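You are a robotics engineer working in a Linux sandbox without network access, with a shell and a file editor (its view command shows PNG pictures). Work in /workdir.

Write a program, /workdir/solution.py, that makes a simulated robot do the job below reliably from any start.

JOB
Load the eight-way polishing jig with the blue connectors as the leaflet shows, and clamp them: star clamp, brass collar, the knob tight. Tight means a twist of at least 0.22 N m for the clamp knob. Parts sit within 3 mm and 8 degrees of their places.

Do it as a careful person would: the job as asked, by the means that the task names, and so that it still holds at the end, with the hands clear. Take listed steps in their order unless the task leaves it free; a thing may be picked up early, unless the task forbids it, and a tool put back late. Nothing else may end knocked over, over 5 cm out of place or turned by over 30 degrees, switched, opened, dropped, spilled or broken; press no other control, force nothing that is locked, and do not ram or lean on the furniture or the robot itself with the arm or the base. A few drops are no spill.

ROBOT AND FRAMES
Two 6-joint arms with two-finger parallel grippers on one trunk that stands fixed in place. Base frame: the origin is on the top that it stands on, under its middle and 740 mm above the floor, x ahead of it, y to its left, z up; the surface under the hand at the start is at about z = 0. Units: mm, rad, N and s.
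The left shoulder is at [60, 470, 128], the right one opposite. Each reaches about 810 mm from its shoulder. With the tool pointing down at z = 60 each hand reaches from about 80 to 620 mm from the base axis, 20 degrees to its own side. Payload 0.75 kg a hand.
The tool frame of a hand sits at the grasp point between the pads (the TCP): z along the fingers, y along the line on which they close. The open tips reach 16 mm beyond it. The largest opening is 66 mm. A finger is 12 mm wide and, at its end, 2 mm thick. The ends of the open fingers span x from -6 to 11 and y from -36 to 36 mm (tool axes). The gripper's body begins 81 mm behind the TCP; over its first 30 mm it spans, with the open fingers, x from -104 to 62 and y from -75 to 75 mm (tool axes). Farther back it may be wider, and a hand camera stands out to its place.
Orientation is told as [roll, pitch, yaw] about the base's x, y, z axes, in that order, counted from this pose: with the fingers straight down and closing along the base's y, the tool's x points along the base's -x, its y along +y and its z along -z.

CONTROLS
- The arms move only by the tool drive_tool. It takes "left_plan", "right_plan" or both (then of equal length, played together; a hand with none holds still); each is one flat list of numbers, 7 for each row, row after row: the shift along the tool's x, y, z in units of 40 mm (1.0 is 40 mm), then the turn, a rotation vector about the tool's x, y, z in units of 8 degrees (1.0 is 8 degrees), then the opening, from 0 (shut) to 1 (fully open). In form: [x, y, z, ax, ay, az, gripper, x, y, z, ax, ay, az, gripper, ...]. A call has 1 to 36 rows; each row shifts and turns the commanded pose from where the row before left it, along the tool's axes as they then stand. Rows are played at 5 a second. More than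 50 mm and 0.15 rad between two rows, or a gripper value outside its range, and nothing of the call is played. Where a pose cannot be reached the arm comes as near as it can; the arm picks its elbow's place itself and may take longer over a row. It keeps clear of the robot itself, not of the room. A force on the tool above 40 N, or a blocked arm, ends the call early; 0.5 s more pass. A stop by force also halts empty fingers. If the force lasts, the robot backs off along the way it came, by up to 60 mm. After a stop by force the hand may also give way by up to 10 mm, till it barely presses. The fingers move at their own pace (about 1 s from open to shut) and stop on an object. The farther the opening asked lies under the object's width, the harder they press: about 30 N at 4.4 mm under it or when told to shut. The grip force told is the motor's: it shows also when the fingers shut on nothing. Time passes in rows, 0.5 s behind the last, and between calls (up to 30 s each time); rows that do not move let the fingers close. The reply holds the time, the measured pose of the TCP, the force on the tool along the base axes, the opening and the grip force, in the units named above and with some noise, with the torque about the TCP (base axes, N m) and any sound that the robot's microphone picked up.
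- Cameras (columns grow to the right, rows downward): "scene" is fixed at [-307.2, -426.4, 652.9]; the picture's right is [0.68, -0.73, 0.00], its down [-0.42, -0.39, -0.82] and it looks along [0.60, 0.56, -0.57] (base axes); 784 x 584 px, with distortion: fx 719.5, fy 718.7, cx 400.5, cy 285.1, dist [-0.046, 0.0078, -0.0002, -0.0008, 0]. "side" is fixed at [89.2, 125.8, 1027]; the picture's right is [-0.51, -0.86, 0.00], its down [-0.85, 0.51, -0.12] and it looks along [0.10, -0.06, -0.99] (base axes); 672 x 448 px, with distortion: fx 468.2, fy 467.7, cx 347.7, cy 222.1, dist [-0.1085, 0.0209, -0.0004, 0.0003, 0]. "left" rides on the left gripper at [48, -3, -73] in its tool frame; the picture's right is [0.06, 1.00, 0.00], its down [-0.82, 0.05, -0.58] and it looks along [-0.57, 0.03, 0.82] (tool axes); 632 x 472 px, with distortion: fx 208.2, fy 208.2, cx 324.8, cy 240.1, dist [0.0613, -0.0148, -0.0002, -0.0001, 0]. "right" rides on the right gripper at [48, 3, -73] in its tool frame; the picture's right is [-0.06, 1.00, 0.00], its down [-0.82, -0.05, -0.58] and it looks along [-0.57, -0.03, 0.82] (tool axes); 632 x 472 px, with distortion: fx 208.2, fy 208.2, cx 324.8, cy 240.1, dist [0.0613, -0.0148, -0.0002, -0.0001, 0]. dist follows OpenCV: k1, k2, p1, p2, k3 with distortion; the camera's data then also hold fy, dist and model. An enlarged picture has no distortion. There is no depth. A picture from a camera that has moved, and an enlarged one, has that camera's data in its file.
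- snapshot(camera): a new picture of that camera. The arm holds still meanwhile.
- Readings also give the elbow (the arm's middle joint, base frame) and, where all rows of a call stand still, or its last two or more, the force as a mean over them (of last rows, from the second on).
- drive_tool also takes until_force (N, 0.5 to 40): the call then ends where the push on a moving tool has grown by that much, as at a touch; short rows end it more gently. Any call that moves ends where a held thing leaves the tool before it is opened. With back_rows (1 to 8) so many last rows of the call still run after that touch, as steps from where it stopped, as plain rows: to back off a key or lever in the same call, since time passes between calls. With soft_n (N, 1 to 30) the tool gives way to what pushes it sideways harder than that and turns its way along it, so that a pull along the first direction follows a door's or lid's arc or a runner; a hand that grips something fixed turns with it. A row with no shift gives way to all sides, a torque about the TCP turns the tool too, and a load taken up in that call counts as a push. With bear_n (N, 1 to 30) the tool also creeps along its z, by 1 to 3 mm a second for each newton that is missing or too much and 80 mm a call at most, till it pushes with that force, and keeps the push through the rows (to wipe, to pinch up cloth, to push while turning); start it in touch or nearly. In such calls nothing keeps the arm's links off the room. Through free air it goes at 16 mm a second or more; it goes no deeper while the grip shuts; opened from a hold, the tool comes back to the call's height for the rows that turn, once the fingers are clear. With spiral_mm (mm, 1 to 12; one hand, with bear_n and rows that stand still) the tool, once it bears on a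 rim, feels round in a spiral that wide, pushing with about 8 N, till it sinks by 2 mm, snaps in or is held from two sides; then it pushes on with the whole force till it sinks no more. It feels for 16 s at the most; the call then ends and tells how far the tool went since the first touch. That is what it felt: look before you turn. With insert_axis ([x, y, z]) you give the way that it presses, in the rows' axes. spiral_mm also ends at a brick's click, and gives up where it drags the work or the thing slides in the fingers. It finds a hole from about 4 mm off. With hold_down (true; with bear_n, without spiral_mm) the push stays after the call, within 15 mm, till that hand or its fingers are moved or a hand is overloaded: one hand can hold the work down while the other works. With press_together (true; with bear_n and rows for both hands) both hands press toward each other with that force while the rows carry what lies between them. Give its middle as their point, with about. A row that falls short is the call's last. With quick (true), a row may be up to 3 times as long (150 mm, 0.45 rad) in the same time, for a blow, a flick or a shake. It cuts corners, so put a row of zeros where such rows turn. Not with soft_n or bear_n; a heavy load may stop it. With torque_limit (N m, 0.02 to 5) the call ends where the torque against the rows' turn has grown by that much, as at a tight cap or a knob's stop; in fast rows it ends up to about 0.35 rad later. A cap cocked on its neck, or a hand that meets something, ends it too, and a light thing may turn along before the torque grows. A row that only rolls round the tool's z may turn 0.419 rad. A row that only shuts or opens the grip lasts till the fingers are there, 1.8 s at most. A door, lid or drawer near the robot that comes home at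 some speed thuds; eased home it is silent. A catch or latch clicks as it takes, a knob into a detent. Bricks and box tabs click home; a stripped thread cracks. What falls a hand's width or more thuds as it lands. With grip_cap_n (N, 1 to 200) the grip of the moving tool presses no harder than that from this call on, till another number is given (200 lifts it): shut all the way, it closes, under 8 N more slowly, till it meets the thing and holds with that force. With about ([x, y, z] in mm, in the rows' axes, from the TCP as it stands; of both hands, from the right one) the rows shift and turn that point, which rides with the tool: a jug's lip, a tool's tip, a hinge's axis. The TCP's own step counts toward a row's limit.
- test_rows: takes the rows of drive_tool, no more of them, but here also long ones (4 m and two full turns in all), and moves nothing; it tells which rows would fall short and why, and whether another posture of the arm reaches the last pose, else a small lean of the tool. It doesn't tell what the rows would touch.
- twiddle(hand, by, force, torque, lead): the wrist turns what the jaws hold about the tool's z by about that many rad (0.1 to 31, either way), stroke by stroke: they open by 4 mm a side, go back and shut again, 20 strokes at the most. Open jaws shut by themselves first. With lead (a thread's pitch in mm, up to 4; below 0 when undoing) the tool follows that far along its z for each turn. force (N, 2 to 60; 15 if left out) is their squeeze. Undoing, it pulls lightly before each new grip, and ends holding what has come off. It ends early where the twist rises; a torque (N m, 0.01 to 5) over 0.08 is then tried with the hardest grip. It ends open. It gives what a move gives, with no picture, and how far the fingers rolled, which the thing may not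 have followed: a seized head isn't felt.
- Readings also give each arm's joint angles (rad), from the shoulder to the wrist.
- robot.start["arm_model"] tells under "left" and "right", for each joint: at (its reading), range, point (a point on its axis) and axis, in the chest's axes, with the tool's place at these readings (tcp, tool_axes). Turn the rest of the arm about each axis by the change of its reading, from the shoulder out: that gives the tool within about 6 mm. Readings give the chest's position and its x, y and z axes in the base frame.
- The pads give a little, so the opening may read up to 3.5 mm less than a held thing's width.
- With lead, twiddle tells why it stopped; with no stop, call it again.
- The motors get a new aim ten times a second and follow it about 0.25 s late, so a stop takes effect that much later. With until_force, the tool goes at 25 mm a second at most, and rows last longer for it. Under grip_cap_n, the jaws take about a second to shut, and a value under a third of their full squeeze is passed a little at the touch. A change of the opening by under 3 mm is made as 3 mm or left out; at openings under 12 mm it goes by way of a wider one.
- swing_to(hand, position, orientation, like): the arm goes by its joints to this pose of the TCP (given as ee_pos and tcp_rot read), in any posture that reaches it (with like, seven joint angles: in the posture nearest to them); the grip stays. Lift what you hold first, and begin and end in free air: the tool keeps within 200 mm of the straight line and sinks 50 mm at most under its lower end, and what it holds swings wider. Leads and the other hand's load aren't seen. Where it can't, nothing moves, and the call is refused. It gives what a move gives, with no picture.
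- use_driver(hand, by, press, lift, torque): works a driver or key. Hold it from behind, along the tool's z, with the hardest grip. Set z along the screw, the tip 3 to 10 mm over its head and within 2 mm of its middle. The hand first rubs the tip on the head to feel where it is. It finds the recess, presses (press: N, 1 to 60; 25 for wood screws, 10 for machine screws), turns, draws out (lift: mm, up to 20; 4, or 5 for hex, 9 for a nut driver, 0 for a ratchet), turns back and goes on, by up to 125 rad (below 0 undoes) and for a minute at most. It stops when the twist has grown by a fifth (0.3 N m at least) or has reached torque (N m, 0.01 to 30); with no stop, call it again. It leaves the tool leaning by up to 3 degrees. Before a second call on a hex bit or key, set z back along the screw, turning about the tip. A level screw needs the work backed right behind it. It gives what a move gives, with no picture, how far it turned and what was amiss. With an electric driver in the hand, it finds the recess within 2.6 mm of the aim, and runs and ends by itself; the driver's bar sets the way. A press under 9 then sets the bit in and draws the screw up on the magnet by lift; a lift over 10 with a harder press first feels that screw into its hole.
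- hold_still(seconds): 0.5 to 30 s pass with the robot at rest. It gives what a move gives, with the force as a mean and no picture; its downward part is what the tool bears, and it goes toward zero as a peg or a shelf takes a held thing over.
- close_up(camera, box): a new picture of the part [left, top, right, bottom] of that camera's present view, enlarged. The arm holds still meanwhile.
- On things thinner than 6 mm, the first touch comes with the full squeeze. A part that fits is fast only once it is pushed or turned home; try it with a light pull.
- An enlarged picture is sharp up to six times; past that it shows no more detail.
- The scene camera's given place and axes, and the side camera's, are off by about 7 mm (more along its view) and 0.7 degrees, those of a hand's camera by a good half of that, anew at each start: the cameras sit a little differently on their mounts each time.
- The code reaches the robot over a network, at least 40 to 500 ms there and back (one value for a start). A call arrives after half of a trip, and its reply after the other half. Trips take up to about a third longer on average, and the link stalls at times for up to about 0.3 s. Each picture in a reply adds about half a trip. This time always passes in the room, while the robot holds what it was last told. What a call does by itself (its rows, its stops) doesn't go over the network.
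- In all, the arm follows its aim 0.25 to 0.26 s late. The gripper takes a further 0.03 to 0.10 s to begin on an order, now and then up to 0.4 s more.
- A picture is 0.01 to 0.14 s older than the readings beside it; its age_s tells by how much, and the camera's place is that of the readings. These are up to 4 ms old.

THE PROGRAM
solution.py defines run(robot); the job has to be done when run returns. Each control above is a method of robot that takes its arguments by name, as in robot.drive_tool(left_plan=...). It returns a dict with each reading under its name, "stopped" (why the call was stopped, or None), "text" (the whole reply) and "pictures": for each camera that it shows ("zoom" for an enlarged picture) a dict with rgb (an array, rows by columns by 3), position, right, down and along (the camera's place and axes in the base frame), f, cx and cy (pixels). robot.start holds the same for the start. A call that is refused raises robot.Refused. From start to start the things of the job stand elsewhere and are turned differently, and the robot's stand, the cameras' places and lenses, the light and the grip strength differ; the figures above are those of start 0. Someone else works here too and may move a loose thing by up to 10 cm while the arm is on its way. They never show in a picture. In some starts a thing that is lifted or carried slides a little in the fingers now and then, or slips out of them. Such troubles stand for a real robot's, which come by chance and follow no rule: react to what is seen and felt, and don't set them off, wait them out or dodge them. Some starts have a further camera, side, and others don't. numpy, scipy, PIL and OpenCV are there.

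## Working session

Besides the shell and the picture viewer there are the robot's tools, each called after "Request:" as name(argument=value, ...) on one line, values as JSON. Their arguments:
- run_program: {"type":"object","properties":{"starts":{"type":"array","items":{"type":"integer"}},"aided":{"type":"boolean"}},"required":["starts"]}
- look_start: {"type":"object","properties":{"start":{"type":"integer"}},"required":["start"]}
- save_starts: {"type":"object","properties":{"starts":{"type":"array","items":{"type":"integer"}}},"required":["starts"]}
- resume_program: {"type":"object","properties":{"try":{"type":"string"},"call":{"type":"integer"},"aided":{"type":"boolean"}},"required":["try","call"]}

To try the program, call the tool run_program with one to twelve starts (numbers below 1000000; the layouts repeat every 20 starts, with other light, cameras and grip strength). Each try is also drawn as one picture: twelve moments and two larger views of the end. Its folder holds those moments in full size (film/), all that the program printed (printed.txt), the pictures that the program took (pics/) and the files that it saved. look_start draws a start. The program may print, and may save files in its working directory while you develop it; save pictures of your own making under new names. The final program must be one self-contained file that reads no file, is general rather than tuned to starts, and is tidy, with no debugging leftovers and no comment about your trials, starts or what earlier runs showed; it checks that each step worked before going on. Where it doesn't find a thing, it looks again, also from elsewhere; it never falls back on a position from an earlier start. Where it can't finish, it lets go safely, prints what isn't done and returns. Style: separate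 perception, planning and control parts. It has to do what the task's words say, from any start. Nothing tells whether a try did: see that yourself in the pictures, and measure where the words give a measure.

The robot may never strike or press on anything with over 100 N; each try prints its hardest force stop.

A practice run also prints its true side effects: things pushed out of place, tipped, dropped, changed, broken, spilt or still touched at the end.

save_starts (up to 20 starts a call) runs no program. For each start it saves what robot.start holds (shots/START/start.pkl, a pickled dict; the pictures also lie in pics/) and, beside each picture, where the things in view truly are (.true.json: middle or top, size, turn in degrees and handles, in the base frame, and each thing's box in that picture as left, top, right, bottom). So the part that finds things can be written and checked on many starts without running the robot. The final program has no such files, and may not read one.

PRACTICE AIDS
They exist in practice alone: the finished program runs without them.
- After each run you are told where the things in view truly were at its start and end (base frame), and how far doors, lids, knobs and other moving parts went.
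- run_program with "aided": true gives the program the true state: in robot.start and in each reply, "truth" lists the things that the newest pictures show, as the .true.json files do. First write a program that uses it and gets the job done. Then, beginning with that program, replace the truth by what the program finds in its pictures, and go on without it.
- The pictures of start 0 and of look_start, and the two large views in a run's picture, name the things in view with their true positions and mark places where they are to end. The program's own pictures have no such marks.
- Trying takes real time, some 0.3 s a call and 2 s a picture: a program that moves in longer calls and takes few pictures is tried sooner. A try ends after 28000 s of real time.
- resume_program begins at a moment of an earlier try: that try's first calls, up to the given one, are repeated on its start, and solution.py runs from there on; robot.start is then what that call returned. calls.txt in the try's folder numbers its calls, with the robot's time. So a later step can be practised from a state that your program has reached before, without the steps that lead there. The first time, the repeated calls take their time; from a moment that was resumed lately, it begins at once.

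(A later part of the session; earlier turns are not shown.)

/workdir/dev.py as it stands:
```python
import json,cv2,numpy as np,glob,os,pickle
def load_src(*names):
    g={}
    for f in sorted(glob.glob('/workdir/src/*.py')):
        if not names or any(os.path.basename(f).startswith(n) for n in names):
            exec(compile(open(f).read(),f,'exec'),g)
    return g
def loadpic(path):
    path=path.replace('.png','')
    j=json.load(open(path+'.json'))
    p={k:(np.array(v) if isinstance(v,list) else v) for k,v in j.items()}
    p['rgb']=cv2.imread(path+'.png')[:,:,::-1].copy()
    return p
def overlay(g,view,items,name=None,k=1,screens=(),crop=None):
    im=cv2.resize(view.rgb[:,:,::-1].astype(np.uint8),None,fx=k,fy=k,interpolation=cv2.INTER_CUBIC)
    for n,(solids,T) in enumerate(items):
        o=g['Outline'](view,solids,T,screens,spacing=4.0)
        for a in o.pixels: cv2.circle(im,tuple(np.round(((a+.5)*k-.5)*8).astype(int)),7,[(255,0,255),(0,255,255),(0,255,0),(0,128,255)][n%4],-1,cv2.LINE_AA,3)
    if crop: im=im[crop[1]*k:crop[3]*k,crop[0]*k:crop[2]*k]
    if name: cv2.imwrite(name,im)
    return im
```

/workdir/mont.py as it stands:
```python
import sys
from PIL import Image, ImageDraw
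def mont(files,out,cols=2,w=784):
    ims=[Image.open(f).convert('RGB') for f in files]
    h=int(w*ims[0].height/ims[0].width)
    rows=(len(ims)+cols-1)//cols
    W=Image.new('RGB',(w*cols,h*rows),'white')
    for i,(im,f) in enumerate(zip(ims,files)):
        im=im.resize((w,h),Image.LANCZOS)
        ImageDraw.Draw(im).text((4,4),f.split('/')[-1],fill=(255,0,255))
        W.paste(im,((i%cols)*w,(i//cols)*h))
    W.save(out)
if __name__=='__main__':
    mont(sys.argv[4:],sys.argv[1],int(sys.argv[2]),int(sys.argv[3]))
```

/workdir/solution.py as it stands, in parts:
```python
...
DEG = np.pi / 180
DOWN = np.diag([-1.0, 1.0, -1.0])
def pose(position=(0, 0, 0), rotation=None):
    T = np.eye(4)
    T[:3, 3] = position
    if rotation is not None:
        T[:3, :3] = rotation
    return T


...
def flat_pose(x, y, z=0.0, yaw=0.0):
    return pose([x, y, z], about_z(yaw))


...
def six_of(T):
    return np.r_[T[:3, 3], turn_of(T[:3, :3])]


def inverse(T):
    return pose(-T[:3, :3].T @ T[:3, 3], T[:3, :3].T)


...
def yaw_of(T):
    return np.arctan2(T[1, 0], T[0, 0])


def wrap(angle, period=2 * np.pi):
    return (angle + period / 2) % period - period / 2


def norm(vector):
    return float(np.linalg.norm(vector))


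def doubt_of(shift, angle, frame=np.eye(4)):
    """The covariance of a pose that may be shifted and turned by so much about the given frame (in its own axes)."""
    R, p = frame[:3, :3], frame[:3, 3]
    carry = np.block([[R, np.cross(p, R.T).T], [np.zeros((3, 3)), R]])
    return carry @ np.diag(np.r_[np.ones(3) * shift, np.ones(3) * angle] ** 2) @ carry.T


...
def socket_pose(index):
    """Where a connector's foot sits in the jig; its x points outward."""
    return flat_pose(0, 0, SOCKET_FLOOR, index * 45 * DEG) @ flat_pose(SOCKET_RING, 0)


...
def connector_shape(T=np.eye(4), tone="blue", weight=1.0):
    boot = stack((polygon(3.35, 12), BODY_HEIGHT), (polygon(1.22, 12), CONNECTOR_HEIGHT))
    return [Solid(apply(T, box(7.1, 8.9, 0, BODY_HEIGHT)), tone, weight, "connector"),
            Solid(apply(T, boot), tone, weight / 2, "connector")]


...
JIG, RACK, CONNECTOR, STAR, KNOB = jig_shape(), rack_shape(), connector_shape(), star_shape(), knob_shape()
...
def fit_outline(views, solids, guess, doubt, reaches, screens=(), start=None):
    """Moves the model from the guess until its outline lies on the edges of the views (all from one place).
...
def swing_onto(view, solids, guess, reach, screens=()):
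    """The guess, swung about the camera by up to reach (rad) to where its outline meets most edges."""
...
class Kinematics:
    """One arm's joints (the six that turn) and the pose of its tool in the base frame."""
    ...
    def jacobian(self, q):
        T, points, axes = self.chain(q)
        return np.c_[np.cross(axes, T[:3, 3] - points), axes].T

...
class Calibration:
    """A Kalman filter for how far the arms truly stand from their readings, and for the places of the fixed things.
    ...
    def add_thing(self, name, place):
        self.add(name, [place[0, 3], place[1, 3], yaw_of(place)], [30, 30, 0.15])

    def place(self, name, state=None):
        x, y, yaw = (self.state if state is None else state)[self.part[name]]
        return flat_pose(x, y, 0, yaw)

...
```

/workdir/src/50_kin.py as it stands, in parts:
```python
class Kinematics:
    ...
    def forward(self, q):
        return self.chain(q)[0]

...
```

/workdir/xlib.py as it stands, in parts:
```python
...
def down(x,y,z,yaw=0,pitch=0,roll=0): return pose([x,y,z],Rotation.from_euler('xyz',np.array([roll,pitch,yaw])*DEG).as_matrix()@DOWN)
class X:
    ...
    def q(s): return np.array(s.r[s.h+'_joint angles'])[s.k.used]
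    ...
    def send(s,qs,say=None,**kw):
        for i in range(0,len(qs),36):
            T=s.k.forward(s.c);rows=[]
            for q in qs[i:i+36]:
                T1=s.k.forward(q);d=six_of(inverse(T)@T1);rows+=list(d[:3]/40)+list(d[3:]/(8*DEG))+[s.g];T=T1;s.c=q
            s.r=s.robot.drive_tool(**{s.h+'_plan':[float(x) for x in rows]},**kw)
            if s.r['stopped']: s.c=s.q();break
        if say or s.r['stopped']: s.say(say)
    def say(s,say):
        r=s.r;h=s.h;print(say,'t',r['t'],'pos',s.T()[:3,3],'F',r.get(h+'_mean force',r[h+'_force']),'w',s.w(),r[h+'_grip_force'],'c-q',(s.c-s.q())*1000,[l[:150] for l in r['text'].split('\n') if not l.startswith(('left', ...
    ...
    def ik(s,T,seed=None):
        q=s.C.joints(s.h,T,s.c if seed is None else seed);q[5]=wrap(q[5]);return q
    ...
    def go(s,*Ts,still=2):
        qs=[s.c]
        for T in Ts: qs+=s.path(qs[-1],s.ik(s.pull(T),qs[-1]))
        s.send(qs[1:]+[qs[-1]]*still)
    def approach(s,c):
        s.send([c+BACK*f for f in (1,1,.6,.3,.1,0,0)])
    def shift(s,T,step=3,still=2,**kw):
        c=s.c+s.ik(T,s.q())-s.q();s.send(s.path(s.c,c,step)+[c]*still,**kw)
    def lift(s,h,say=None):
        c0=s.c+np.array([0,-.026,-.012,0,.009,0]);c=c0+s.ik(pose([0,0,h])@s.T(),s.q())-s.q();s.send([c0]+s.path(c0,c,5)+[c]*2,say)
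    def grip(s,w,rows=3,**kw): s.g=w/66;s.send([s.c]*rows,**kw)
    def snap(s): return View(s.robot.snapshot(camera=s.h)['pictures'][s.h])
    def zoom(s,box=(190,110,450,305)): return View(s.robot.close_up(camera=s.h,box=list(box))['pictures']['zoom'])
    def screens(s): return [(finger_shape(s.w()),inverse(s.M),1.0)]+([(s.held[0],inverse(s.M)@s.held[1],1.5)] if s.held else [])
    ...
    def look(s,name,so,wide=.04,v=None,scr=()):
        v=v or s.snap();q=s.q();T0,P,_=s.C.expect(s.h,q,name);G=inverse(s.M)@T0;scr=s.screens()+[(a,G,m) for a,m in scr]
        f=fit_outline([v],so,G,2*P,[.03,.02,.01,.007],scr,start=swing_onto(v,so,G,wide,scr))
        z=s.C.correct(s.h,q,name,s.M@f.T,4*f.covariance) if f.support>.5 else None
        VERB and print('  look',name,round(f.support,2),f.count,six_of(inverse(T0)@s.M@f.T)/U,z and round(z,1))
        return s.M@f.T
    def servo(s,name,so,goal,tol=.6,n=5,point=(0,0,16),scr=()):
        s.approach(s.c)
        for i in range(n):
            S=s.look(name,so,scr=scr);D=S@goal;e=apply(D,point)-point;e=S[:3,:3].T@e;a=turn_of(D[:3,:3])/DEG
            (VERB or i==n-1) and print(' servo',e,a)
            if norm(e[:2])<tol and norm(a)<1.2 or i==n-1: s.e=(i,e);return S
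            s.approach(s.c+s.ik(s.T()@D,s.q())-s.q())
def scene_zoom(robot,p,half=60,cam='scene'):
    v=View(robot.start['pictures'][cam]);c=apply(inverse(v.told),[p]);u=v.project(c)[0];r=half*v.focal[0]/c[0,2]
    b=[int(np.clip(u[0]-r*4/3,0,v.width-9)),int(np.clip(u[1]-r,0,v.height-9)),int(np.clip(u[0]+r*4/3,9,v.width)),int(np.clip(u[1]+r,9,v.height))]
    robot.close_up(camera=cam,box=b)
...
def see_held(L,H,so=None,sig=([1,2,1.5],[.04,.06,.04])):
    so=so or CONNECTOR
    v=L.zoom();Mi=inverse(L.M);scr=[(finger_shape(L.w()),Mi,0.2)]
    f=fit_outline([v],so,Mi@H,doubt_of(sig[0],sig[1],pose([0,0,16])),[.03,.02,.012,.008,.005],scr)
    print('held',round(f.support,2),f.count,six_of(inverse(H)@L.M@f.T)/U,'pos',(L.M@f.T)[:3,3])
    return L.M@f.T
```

```bash
cd /workdir; cut -c1-200 runs/012_start0/printed.txt | sed 's/c-q \[[^]]*\]//' | head -40; tail -2 runs/012_start0/calls.txt
```

```text
mount 1.0
mount 1.0
===== 4 4
miss [ 0.45  0.61  1.14  0.09 -0.1   0.02]
held 0.59 68 [-0.99 -0.07 -0.21 -0.42  1.87 -0.25] pos [ 8.49  0.06 29.9 ]
(0, array([-0.54,  0.28,  0.85]))
in t 81.4 pos [268.96   0.9   60.84] F [-1.23, -1.63, 6.24] w 7.9 30.3  
   foot [-1.18 -1.06  8.14 -0.04  0.04 -0.02]
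spiral t 89.2 pos [267.85  -0.04  53.31] F [-1.36, -0.77, 8.14] w 7.9 30.1  ['the right tool went since the first touch: [-0.9, -1.4, -7.7]', 'stopped in row 3 (right hand): it 
   foot [-0.29 -0.02  0.41  0.04  0.15  0.13]
up t 93.9 pos [267.58  -0.8  100.97] F [0.56, 2.44, -7.85] w 12.9 0.1  
===== 2 5
miss [ 0.46 -1.65  0.07  0.13 -0.13  0.17]
held 0.67 82 [-1.3   0.2  -0.04  0.46  0.34  0.34] pos [ 8.13 -0.2  28.8 ]
(0, array([ 0.04, -0.05,  0.16]))
in t 131.8 pos [279.87 -27.52  51.74] F [0.27, 1.28, 5.98] w 7.9 30.2  
   foot [-1.16  0.4  -0.17 -0.09  0.63 -0.01]
up t 137.7 pos [280.06 -29.26  92.21] F [1.06, 1.49, -7.79] w 12.9 0.0  
===== 1 6
miss [ 0.97  0.22 -0.46 -0.08 -0.37  0.38]
held 0.64 81 [-0.84  0.02 -0.16  0.27  0.3   0.46] pos [ 8.99 -0.02 28.23]
 servo [-0.56 -0.58  0.93] [-0.14  0.14  0.05]
(2, array([-0.56, -0.58,  0.93]))
in t 183.0 pos [306.66 -38.24  58.53] F [0.25, 0.42, 7.57] w 7.8 30.4  
   foot [-1.36  0.6   7.22  0.2   0.5  -0.09]
spiral t 187.8 pos [306.51 -37.25  51.84] F [-0.47, -1.34, 8.38] w 7.8 29.7  ['the right tool went since the first touch: [-0.3, 0.2, -7.3]', 'stopped in row 3 (right hand): it 
   foot [-1.63  0.17 -0.05 -0.14  0.83 -0.42]
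up t 193.1 pos [306.07 -37.81  99.67] F [1.28, 1.44, -7.77] w 12.8 0.2  
===== 0 7
miss [ 0.61 -0.07  1.13 -0.13  0.21  0.15]
held 0.7 82 [-1.5  -0.02 -0.15 -0.03  1.34 -0.09] pos [ 8.31  0.02 29.99]
 servo [-0.32 -0.17  0.35] [-0.2 -0.4  0. ]
(2, array([-0.32, -0.17,  0.35]))
in t 242.8 pos [334.69 -27.62  52.62] F [1.83, 2.38, 6.49] w 7.9 30.2  
   foot [-0.67  0.92  0.03  0.25 -0.01 -0.2 ]
up t 248.0 pos [334.56 -28.52  93.82] F [1.51, 2.09, -7.26] w 12.9 0.0  
===== 0 0
miss [ 0.58 -0.46  1.18  0.33 -0.   -0.03]
held 0.82 69 [ 0.99 -0.18 -0.01 -0.21 -1.76 -0.44] pos [ 5.07  0.18 30.49]
(0, array([-0.82,  0.31, -1.66]))
295 491.0 s drive_tool
296 491.1 s close_up
```

```bash
cd /workdir
cat > t5.py <<'E'
import dev,pickle,numpy as np
g=dev.load_src('10','50');globals().update(g)
np.set_printoptions(linewidth=200,suppress=True,precision=2)
for s in (21,22,25,29,32):
    am,LOG,j=pickle.load(open(f'runs/008_start{s}/log.pkl','rb'))
    for h in ('left','right'):
        k=Kinematics(am[h],pose([0,0,128.]));E=[];Tq=[]
        for l in LOG:
            if l['h']==h and l['tag']=='go' and h+'_mean force' in l['r']:
                r=l['r'];q=np.array(r[h+'_joint angles'])[k.used];J=k.jacobian(q)
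                Tq.append(J.T@np.r_[np.array(r[h+'_mean force'])/1000,r[h+'_wrist_torque']]);E.append(l['c']-q)
        E=np.array(E);Tq=np.array(Tq)
        K=[];res=[];off=[]
        for i in range(6):
            A=np.c_[Tq[:,i],np.ones(len(E))];x=np.linalg.lstsq(A,E[:,i],rcond=None)[0];K.append(-1/x[0]);off.append(x[1]*1000);res.append((E[:,i]-A@x).std()*1000)
        print(s,h,len(E),'K',np.array(K).round(),'off',np.array(off).round(),'res',np.array(res).round(1),'range',(np.ptp(E,axis=0)*1000).round())
print([k for k in r if 'left' in k])
E
python3 t5.py
cp runs/012_start0/state.pkl .
cat > x4.py <<'E'
import pickle
def resume(robot,f='/workdir/state.pkl'):
    C=Calibration({h:Kinematics(ARM[h],pose([0,0,128.])) for h in('left','right')})
    for n in('jig','L','R'): C.add_thing(n,np.eye(4))
    L,R=X(robot,'left',C),X(robot,'right',C)
    C.state,C.covariance,L.M,R.M=[np.array(x) for x in STATE[:4]]
    return C,L,R
def locate(A,so,W,period,v=None,wide=.08):
    v=v or A.snap();G=inverse(A.T()@A.M)@W;scr=A.screens();best=None
    for a in np.arange(0,period,15*DEG):
        G1=G@flat_pose(0,0,0,a)
        f=fit_outline([v],so,G1,doubt_of([10,10,.7],[.004,.004,.2]),[.03,.02,.01,.007],scr,start=swing_onto(v,so,G1,wide,scr))
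        if best is None or f.count>best.count: best=f
    W1=A.T()@A.M@best.T;print('locate',round(best.support,2),best.count,six_of(W1)/U);return W1
def take(A,so,W,period,z,op,yaw=0):
    A.g=1;A.held=None;A.go(down(*W[:2,3],170,yaw),down(*W[:2,3],110,yaw));W=locate(A,so,W,period)
    G=lambda W,h:down(*W[:2,3],z+16+h,yaw) @pose([-3.5,0,0])
    if period>20*DEG: yaw=yaw+wrap(yaw_of(W)-yaw*DEG,period)/DEG
    A.g=op/66;A.go(G(W,30));A.approach(A.c)
    for i in range(4):
        W=locate(A,so,W,.01,wide=.03);e=(G(W,25)-A.T())[:3,3];print(e)
        if norm(e[:2])<1: break
        A.approach(A.c+A.ik(G(W,25),A.q())-A.q())
    A.shift(G(W,0),4);W=locate(A,so,W,.01,wide=.02);H=inverse(A.T())@W
    A.grip(0,say='shut');A.lift(30);H=see_held(A,H,so,([1,1.5,.7],[.03,.03,.05]));A.held=(so,H);return H
LOADED=sum([connector_shape(socket_pose(i)) for i in range(8)],[])
def put(A,so,z0,z1,yaw,period,scr):
    H=A.held[1];W=A.C.place('jig')
    a=yaw*DEG-yaw_of(pose(rotation=DOWN@H[:3,:3]).T) if 0 else yaw*DEG+yaw_of(pose(rotation=DOWN@H[:3,:3]))
    if period: a=np.round(a/period)*period
    G=lambda z:flat_pose(0,0,z,a)@inverse(H)
    T=A.T();T[2,3]=170;A.go(T,W@G(z0+35),W@G(z0+12))
    S=A.servo('jig',JIG,G(z0+4),.8,point=H[:3,3],scr=scr);print(A.e)
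    def foot():
        S=A.look('jig',JIG,scr=scr);f=six_of(inverse(S@flat_pose(0,0,0,a))@H)/U;print('   foot',f);scene_zoom(A.robot,W[:3,3]+[0,0,75],60);return f
    foot();A.zoom((100,60,540,390))
    return foot
def run(robot):
    C,L,R=resume(robot)
    take(L,STAR,flat_pose(344,327),45*DEG,18,48)
    foot=put(L,STAR,100,44,-60,45*DEG,[(LOADED,1.)])
    for i in range(5):
        L.send([L.c]*8,'in',bear_n=4);foot()
    L.zoom((100,60,540,390))
    L.grip(42);L.c=L.q()+np.array([0,.008,.008,0,-.004,0]);L.lift(70,'up');L.held=None;L.snap();scene_zoom(robot,[305,0,75],60)
    L.go(down(260,480,220))
E
cat > mkx.sh <<'E'
cd /workdir; cat src/10*.py src/20*.py src/30*.py src/32*.py src/50*.py src/52*.py xlib.py > solution.py
python3 - >> solution.py <<'F'
import pickle,numpy as np
s=pickle.load(open('state.pkl','rb'));print('STATE=',[np.array(x).tolist() for x in s])
am=pickle.load(open('shots/0/start.pkl','rb'))['arm_model'];print('ARM=',{h:{k:np.array(v).tolist() for k,v in am[h].items()} for h in('left','right')})
F
cat $@ >> solution.py
E
sh mkx.sh x4.py
```

```text
21 left 9 K [  148. -1106.   235.   -22. -1234.    28.] off [ 5.  4. -6. -0.  2.  3.] res [4.  9.4 6.3 6.4 5.6 5.6] range [13. 29. 40. 20. 17. 17.]
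21 right 9 K [  28.  858. 1043.  -34.  782.   -6.] off [ 5.  5. -7. -1.  5.  4.] res [7.6 2.7 8.8 6.4 4.2 5.9] range [26. 10. 32. 23. 14. 25.]
22 left 9 K [ -28. 1613.  310.  -35.  377.   10.] off [ 4.  4. -3. -2. -1.  3.] res [6.9 6.7 7.6 7.9 5.3 6.2] range [22. 22. 32. 24. 22. 25.]
22 right 9 K [ 220.  -95.  233. -150. -429.  -11.] off [ 5.  1. -7. -3.  3.  5.] res [ 7.7 13.9  5.6  7.5  7.3  6.3] range [25. 46. 41. 20. 31. 20.]
25 left 9 K [ -56. -306.  263. -117.  499.   34.] off [-2.  3.  1.  5. -3. -2.] res [3.5 7.3 6.  5.3 4.6 5.1] range [11. 28. 26. 16. 19. 17.]
25 right 7 K [  30. 2221.  436.  -24.  971.  -30.] off [-6.  2. -5.  7.  3. -4.] res [3.9 6.8 5.1 3.4 5.2 2.5] range [13. 22. 20. 13. 15.  8.]
29 left 9 K [-105.  311.  341. -102.  501.   74.] off [-1.  1. -2. -1.  1. -1.] res [5.1 4.9 6.1 2.7 3.7 5.7] range [17. 18. 23.  9. 15. 20.]
29 right 7 K [   18. -1209.   286.   -28. -3205.   -48.] off [-4.  1. -5. 10.  5.  1.] res [4.4 7.7 4.6 3.7 5.9 2.8] range [16. 24. 30. 15. 21.  8.]
32 left 9 K [-122.  812.  290.  -24.  484.   59.] off [ 4.  6. -6. -5. -1.  3.] res [8.1 7.  5.5 4.8 4.3 7.5] range [23. 23. 28. 18. 16. 20.]
32 right 9 K [-195. 2344.  378.  -10.  556.   37.] off [ 4.  3. -4. -4.  1.  1.] res [6.8 6.  9.  3.9 6.9 6.8] range [22. 21. 34. 22. 22. 23.]
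['left_ee_pos', 'left_tcp_rot', 'left_force', 'left_mean force', 'left_wrist_torque', 'left_gripper_width', 'left_grip_force', 'left_joint angles', 'left_elbow']
```

Request:
resume_program(try="012_start0", call=295, aided=true)

```text
start 0: the program crashed; ended at 523 s after 24 calls; force stops 0; side effects: pj star is still touched; picture: runs/013_start0/film.png
truly, at the start (base frame, mm): unpolished connector middle [240.0, 279.0, 36.0], turned -90.0 degrees; unpolished connector middle [240.0, 247.0, 36.0], turned -90.0 degrees; unpolished connector middle [240.0, 183.0, 36.0], turned -90.0 degrees; unpolished connector middle [240.0, 151.0, 36.0], turned -90.0 degrees; unpolished connector middle [240.0, -151.0, 36.0], turned -90.0 degrees; unpolished connector middle [240.0, -215.0, 36.0], turned -90.0 degrees; unpolished connector middle [240.0, -247.0, 36.0], turned -90.0 degrees; unpolished connector middle [240.0, -279.0, 36.0], turned -90.0 degrees; star clamp middle [344.0, 327.0, 17.0], turned 115.0 degrees; brass collar middle [387.0, -94.0, 6.0], turned -49.0 degrees; clamp knob middle [314.0, -292.0, 10.0], turned 58.0 degrees; unpolished connector middle [240.0, -183.0, 36.0], turned -90.0 degrees; unpolished connector middle [240.0, 215.0, 36.0], turned -90.0 degrees; eight-way polishing jig middle [305.0, 0.0, 56.0], turned -90.0 degrees; leaflet middle [574.0, 79.0, 133.0], turned -100.0 degrees; scrap tray middle [310.0, -460.0, 18.0], turned -90.0 degrees
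truly, at the end (base frame, mm): unpolished connector middle [279.0, 26.0, 48.0], turned -135.0 degrees; unpolished connector middle [305.0, 36.0, 48.0], turned -179.0 degrees; unpolished connector middle [330.0, 26.0, 48.0], turned 136.0 degrees; unpolished connector middle [341.0, 1.0, 48.0], turned 91.0 degrees; unpolished connector middle [269.0, 0.0, 48.0], turned -90.0 degrees; unpolished connector middle [280.0, -25.0, 48.0], turned -45.0 degrees; unpolished connector middle [305.0, -35.0, 48.0], turned 0.0 degrees; unpolished connector middle [331.0, -25.0, 48.0], turned 45.0 degrees; star clamp middle [304.0, 0.0, 122.0], turned 90.0 degrees; brass collar middle [387.0, -94.0, 6.0], turned -49.0 degrees; clamp knob middle [314.0, -292.0, 10.0], turned 58.0 degrees; eight-way polishing jig middle [305.0, 0.0, 56.0], turned -89.0 degrees; brass thumb nut middle [305.0, -600.0, 53.0], turned -90.0 degrees; scrap tray middle [310.0, -460.0, 18.0], turned -90.0 degrees; unpolished connector middle [240.0, -183.0, 36.0], turned -90.0 degrees; unpolished connector middle [240.0, 215.0, 36.0], turned -90.0 degrees
locate 0.92 149 [344.73 326.96  -0.95  -0.03   0.09  24.49]
locate 0.86 170 [344.85 326.38  -0.24  -0.08   0.28  24.44]
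[ -2.88   0.67 -10.89]
locate 0.86 171 [344.51 327.03  -0.52  -0.07   0.49  24.47]
[-0.82 -0.26  0.85]
locate 0.89 184 [344.   326.78  -0.17  -0.02   0.7   24.35]
shut t 504.7 pos [347.14 326.32  33.17] F [2.29, -1.29, 6.15] w 26.8 30.0 c-q [-2.04  5.44  9.41 12.84 -5.77 -9.51] 
held 0.92 336 [ 0.77  0.35  0.46  0.04 -0.34  0.25] pos [ 2.84 -0.   33.37]
 servo [ 0.65  0.   -0.32] [ 0.01 -0.11 -0.04]
(4, array([ 0.65,  0.  , -0.32]))
   foot [ -0.64   0.03 104.28   0.09   0.07  -0.04]
Traceback (most recent call last):
  File "solution.py", line 693, in run
    foot=put(L,STAR,100,44,-60,45*DEG,[(LOADED,1.)])
  File "solution.py", line 688, in put
    foot();A.zoom((100,60,540,390))
    ~~~~^^
  File "solution.py", line 687, in foot
    S=A.look('jig',JIG,scr=scr);f=six_of(inverse(S@flat_pose(0,0,0,a))@H)/U;print('   foot',f);scene_zoom(A.robot,W[:3,3]+[0,0,75],60);return f
                                                                                               ~~~~~~~~~~^^^^^^^^^^^^^^^^^^^^^^^^^^^^^
  File "solution.py", line 615, in scene_zoom
    v=View(robot.start['pictures'][cam]);c=apply(inverse(v.told),[p]);u=v.project(c)[0];r=half*v.focal[0]/c[0,2]
           ~~~~~~~~~~~~~~~~~~~~~~~^^^^^
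KeyError: 'scene'
```

```bash
cd /workdir && sed -i "s/    v=View(robot.start\['pictures'\]\[cam\]);/    if cam not in CAMS: CAMS[cam]=View(robot.snapshot(camera=cam)['pictures'][cam])\n    v=CAMS[cam];/; s/^VERB=0/VERB=0;CAMS={}/" xlib.py && python3 - <<'E'
s=open('/workdir/xlib.py').read()
s=s.replace("""    def lift(s""","""    def swing(s,q,say=None):
        T=s.k.forward(q);s.r=s.robot.swing_to(hand=s.h,position=T[:3,3].tolist(),orientation=Rotation.from_matrix(T[:3,:3]@DOWN).as_euler('xyz').tolist(),like=np.insert(q,2,0).tolist());s.c=q.copy();s.say(say)
    def lift(s""")
open('/workdir/xlib.py','w').write(s)
s=open('/workdir/x4.py').read()
s=s.replace("    L.grip(42);L.c=L.q()+np.array([0,.008,.008,0,-.004,0]);","    L.say('before');L.swing(L.q(),'swing');L.grip(42,say='open');")
s=s.replace("    L.go(down(260,480,220))","    L.swing(L.ik(down(260,480,220)),'far')")
open('/workdir/x4.py','w').write(s)
E
sh mkx.sh x4.py
```

```text
(no output)
```

Request:
resume_program(try="012_start0", call=295, aided=true)

```text
start 0: the program ran to its end; ended at 538 s after 43 calls; force stops 0; side effects: none; picture: runs/014_start0/film.png
truly, at the start (base frame, mm): unpolished connector middle [240.0, 279.0, 36.0], turned -90.0 degrees; unpolished connector middle [240.0, 247.0, 36.0], turned -90.0 degrees; unpolished connector middle [240.0, 183.0, 36.0], turned -90.0 degrees; unpolished connector middle [240.0, 151.0, 36.0], turned -90.0 degrees; unpolished connector middle [240.0, -151.0, 36.0], turned -90.0 degrees; unpolished connector middle [240.0, -215.0, 36.0], turned -90.0 degrees; unpolished connector middle [240.0, -247.0, 36.0], turned -90.0 degrees; unpolished connector middle [240.0, -279.0, 36.0], turned -90.0 degrees;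 star clamp middle [344.0, 327.0, 17.0], turned 115.0 degrees; brass collar middle [387.0, -94.0, 6.0], turned -49.0 degrees; clamp knob middle [314.0, -292.0, 10.0], turned 58.0 degrees; unpolished connector middle [240.0, -183.0, 36.0], turned -90.0 degrees; unpolished connector middle [240.0, 215.0, 36.0], turned -90.0 degrees; eight-way polishing jig middle [305.0, 0.0, 56.0], turned -90.0 degrees; leaflet middle [574.0, 79.0, 133.0], turned -100.0 degrees; scrap tray middle [310.0, -460.0, 18.0], turned -90.0 degrees
truly, at the end (base frame, mm): unpolished connector middle [279.0, 25.0, 48.0], turned -135.0 degrees; unpolished connector middle [304.0, 36.0, 48.0], turned -179.0 degrees; unpolished connector middle [330.0, 26.0, 48.0], turned 136.0 degrees; unpolished connector middle [341.0, 1.0, 48.0], turned 91.0 degrees; unpolished connector middle [269.0, 0.0, 48.0], turned -90.0 degrees; unpolished connector middle [280.0, -25.0, 48.0], turned -45.0 degrees; unpolished connector middle [305.0, -36.0, 48.0], turned 1.0 degrees; unpolished connector middle [331.0, -25.0, 48.0], turned 45.0 degrees; star clamp middle [305.0, 0.0, 63.0], turned 90.0 degrees; brass collar middle [387.0, -94.0, 6.0], turned -49.0 degrees; clamp knob middle [314.0, -292.0, 10.0], turned 58.0 degrees; brass thumb nut middle [305.0, -600.0, 53.0], turned -90.0 degrees; scrap tray middle [310.0, -460.0, 18.0], turned -90.0 degrees; guide pulley middle [305.0, -642.0, 23.0], turned -90.0 degrees; bridge bar middle [305.0, -700.0, 41.0], turned -90.0 degrees; capstan roller middle [305.0, -700.0, 23.0], turned -90.0 degrees
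locate 0.91 147 [345.22 326.93  -0.64  -0.03   0.08  24.51]
locate 0.86 170 [344.23 326.67  -0.36  -0.05   0.29  24.44]
[ -2.91   0.67 -10.84]
locate 0.83 164 [344.73 326.31  -0.04  -0.08   0.46  24.4 ]
[-0.33  0.35 -0.06]
locate 0.89 186 [343.99 326.73  -0.58   0.     0.7   24.32]
shut t 504.7 pos [347.98 326.27  32.58] F [1.45, -0.85, 6.37] w 26.8 30.3 c-q [-0.9   4.22 12.29  6.83 -9.43  0.81] 
held 0.93 333 [ 0.46  0.69  0.16  0.09 -0.3   0.45] pos [ 3.68  0.01 33.02]
(1, array([ 0.28, -0.5 ,  1.21]))
   foot [ -0.25   0.53 102.77  -0.07   0.05  -0.05]
in t 518.9 pos [308.93  -2.63 113.25] F [0.68, -2.16, 3.95] w 26.8 30.0 c-q [  0.18  -6.41 -62.99   8.1   66.89   2.78] 
   foot [ 0.23  0.31 80.07 -0.07 -0.1  -0.08]
in t 521.6 pos [308.85  -2.45  89.43] F [0.9, -2.5, 3.9] w 26.8 30.3 c-q [   0.18  -12.41 -131.99    8.1   143.89    2.78] 
   foot [ 0.12  0.31 56.29 -0.14 -0.09 -0.12]
in t 524.1 pos [309.53  -2.65  78.75] F [0.94, -3.6, 6.43] w 26.8 30.1 c-q [   1.18  -17.41 -158.99    8.1   179.89    2.78] 
   foot [ 0.5   0.02 45.55 -0.35 -0.21 -0.12]
in t 526.6 pos [309.48  -2.65  78.74] F [-0.49, -0.99, 7.55] w 26.8 29.8 c-q [   1.18  -17.41 -158.99    8.1   179.89    2.78] 
   foot [ 0.52 -0.   45.56 -0.35 -0.22 -0.13]
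in t 529.2 pos [309.43  -2.65  78.74] F [-0.64, -0.58, 7.18] w 26.8 30.6 c-q [   1.18  -17.41 -158.99    8.1   179.89    2.78] 
   foot [ 0.53 -0.05 45.57 -0.36 -0.23 -0.12]
before t 529.2 pos [309.39  -2.65  78.73] F [-0.64, -0.58, 7.18] w 26.8 30.6 c-q [   1.18  -17.41 -158.99    8.1   179.89    2.78] 
swing t 530.5 pos [309.39  -2.65  78.73] F [-1.1, 1.5, 7.2] w 26.8 29.7 c-q [0. 0. 0. 0. 0. 0.] 
open t 531.8 pos [308.99  -1.9   74.39] F [-0.14, -0.19, 4.38] w 41.9 0.1 c-q [ 0. -7. -2.  0.  0.  0.] 
up t 536.0 pos [308.53  -0.97 143.37] F [0.73, -0.94, -6.24] w 41.9 0.1 c-q [ -0.   -37.98  -8.55   0.11  -1.5   -0.31] 
far t 538.5 pos [260.62 478.78 217.59] F [7.6, 0.4, 5.8] w 41.9 0.2 c-q [-10.97 -11.25  -0.5    4.77  -1.85  -8.53]
```

```bash
cd /workdir; cut -c1-260 runs/014_start0/printed.txt | tail -22; P=runs/014_start0/pics; ls $P | grep png | tr '\n' ' '; python3 mont.py pics/a.png 3 640 $(ls $P/*zoom.png | tail -9)
```

```text
locate 0.83 164 [344.73 326.31  -0.04  -0.08   0.46  24.4 ]
[-0.33  0.35 -0.06]
locate 0.89 186 [343.99 326.73  -0.58   0.     0.7   24.32]
shut t 504.7 pos [347.98 326.27  32.58] F [1.45, -0.85, 6.37] w 26.8 30.3 c-q [-0.9   4.22 12.29  6.83 -9.43  0.81] 
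held 0.93 333 [ 0.46  0.69  0.16  0.09 -0.3   0.45] pos [ 3.68  0.01 33.02]
(1, array([ 0.28, -0.5 ,  1.21]))
   foot [ -0.25   0.53 102.77  -0.07   0.05  -0.05]
in t 518.9 pos [308.93  -2.63 113.25] F [0.68, -2.16, 3.95] w 26.8 30.0 c-q [  0.18  -6.41 -62.99   8.1   66.89   2.78] 
   foot [ 0.23  0.31 80.07 -0.07 -0.1  -0.08]
in t 521.6 pos [308.85  -2.45  89.43] F [0.9, -2.5, 3.9] w 26.8 30.3 c-q [   0.18  -12.41 -131.99    8.1   143.89    2.78] 
   foot [ 0.12  0.31 56.29 -0.14 -0.09 -0.12]
in t 524.1 pos [309.53  -2.65  78.75] F [0.94, -3.6, 6.43] w 26.8 30.1 c-q [   1.18  -17.41 -158.99    8.1   179.89    2.78] 
   foot [ 0.5   0.02 45.55 -0.35 -0.21 -0.12]
in t 526.6 pos [309.48  -2.65  78.74] F [-0.49, -0.99, 7.55] w 26.8 29.8 c-q [   1.18  -17.41 -158.99    8.1   179.89    2.78] 
   foot [ 0.52 -0.   45.56 -0.35 -0.22 -0.13]
in t 529.2 pos [309.43  -2.65  78.74] F [-0.64, -0.58, 7.18] w 26.8 30.6 c-q [   1.18  -17.41 -158.99    8.1   179.89    2.78] 
   foot [ 0.53 -0.05 45.57 -0.36 -0.23 -0.12]
before t 529.2 pos [309.39  -2.65  78.73] F [-0.64, -0.58, 7.18] w 26.8 30.6 c-q [   1.18  -17.41 -158.99    8.1   179.89    2.78] 
swing t 530.5 pos [309.39  -2.65  78.73] F [-1.1, 1.5, 7.2] w 26.8 29.7 c-q [0. 0. 0. 0. 0. 0.] 
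open t 531.8 pos [308.99  -1.9   74.39] F [-0.14, -0.19, 4.38] w 41.9 0.1 c-q [ 0. -7. -2.  0.  0.  0.] 
up t 536.0 pos [308.53  -0.97 143.37] F [0.73, -0.94, -6.24] w 41.9 0.1 c-q [ -0.   -37.98  -8.55   0.11  -1.5   -0.31] 
far t 538.5 pos [260.62 478.78 217.59] F [7.6, 0.4, 5.8] w 41.9 0.2 c-q [-10.97 -11.25  -0.5    4.77  -1.85  -8.53] 
340_left.png 343_left.png 345_left.png 347_left.png 350_zoom.png 354_left.png 356_left.png 357_left.png 358_scene.png 359_zoom.png 360_zoom.png 362_left.png 363_zoom.png 365_left.png 366_zoom.png 368_left.png 369_zoom.png 371_left.png 372_zoom.png 374_left.png 375_zoom.png 376_zoom.png 380_left.png 381_zoom.png 
```

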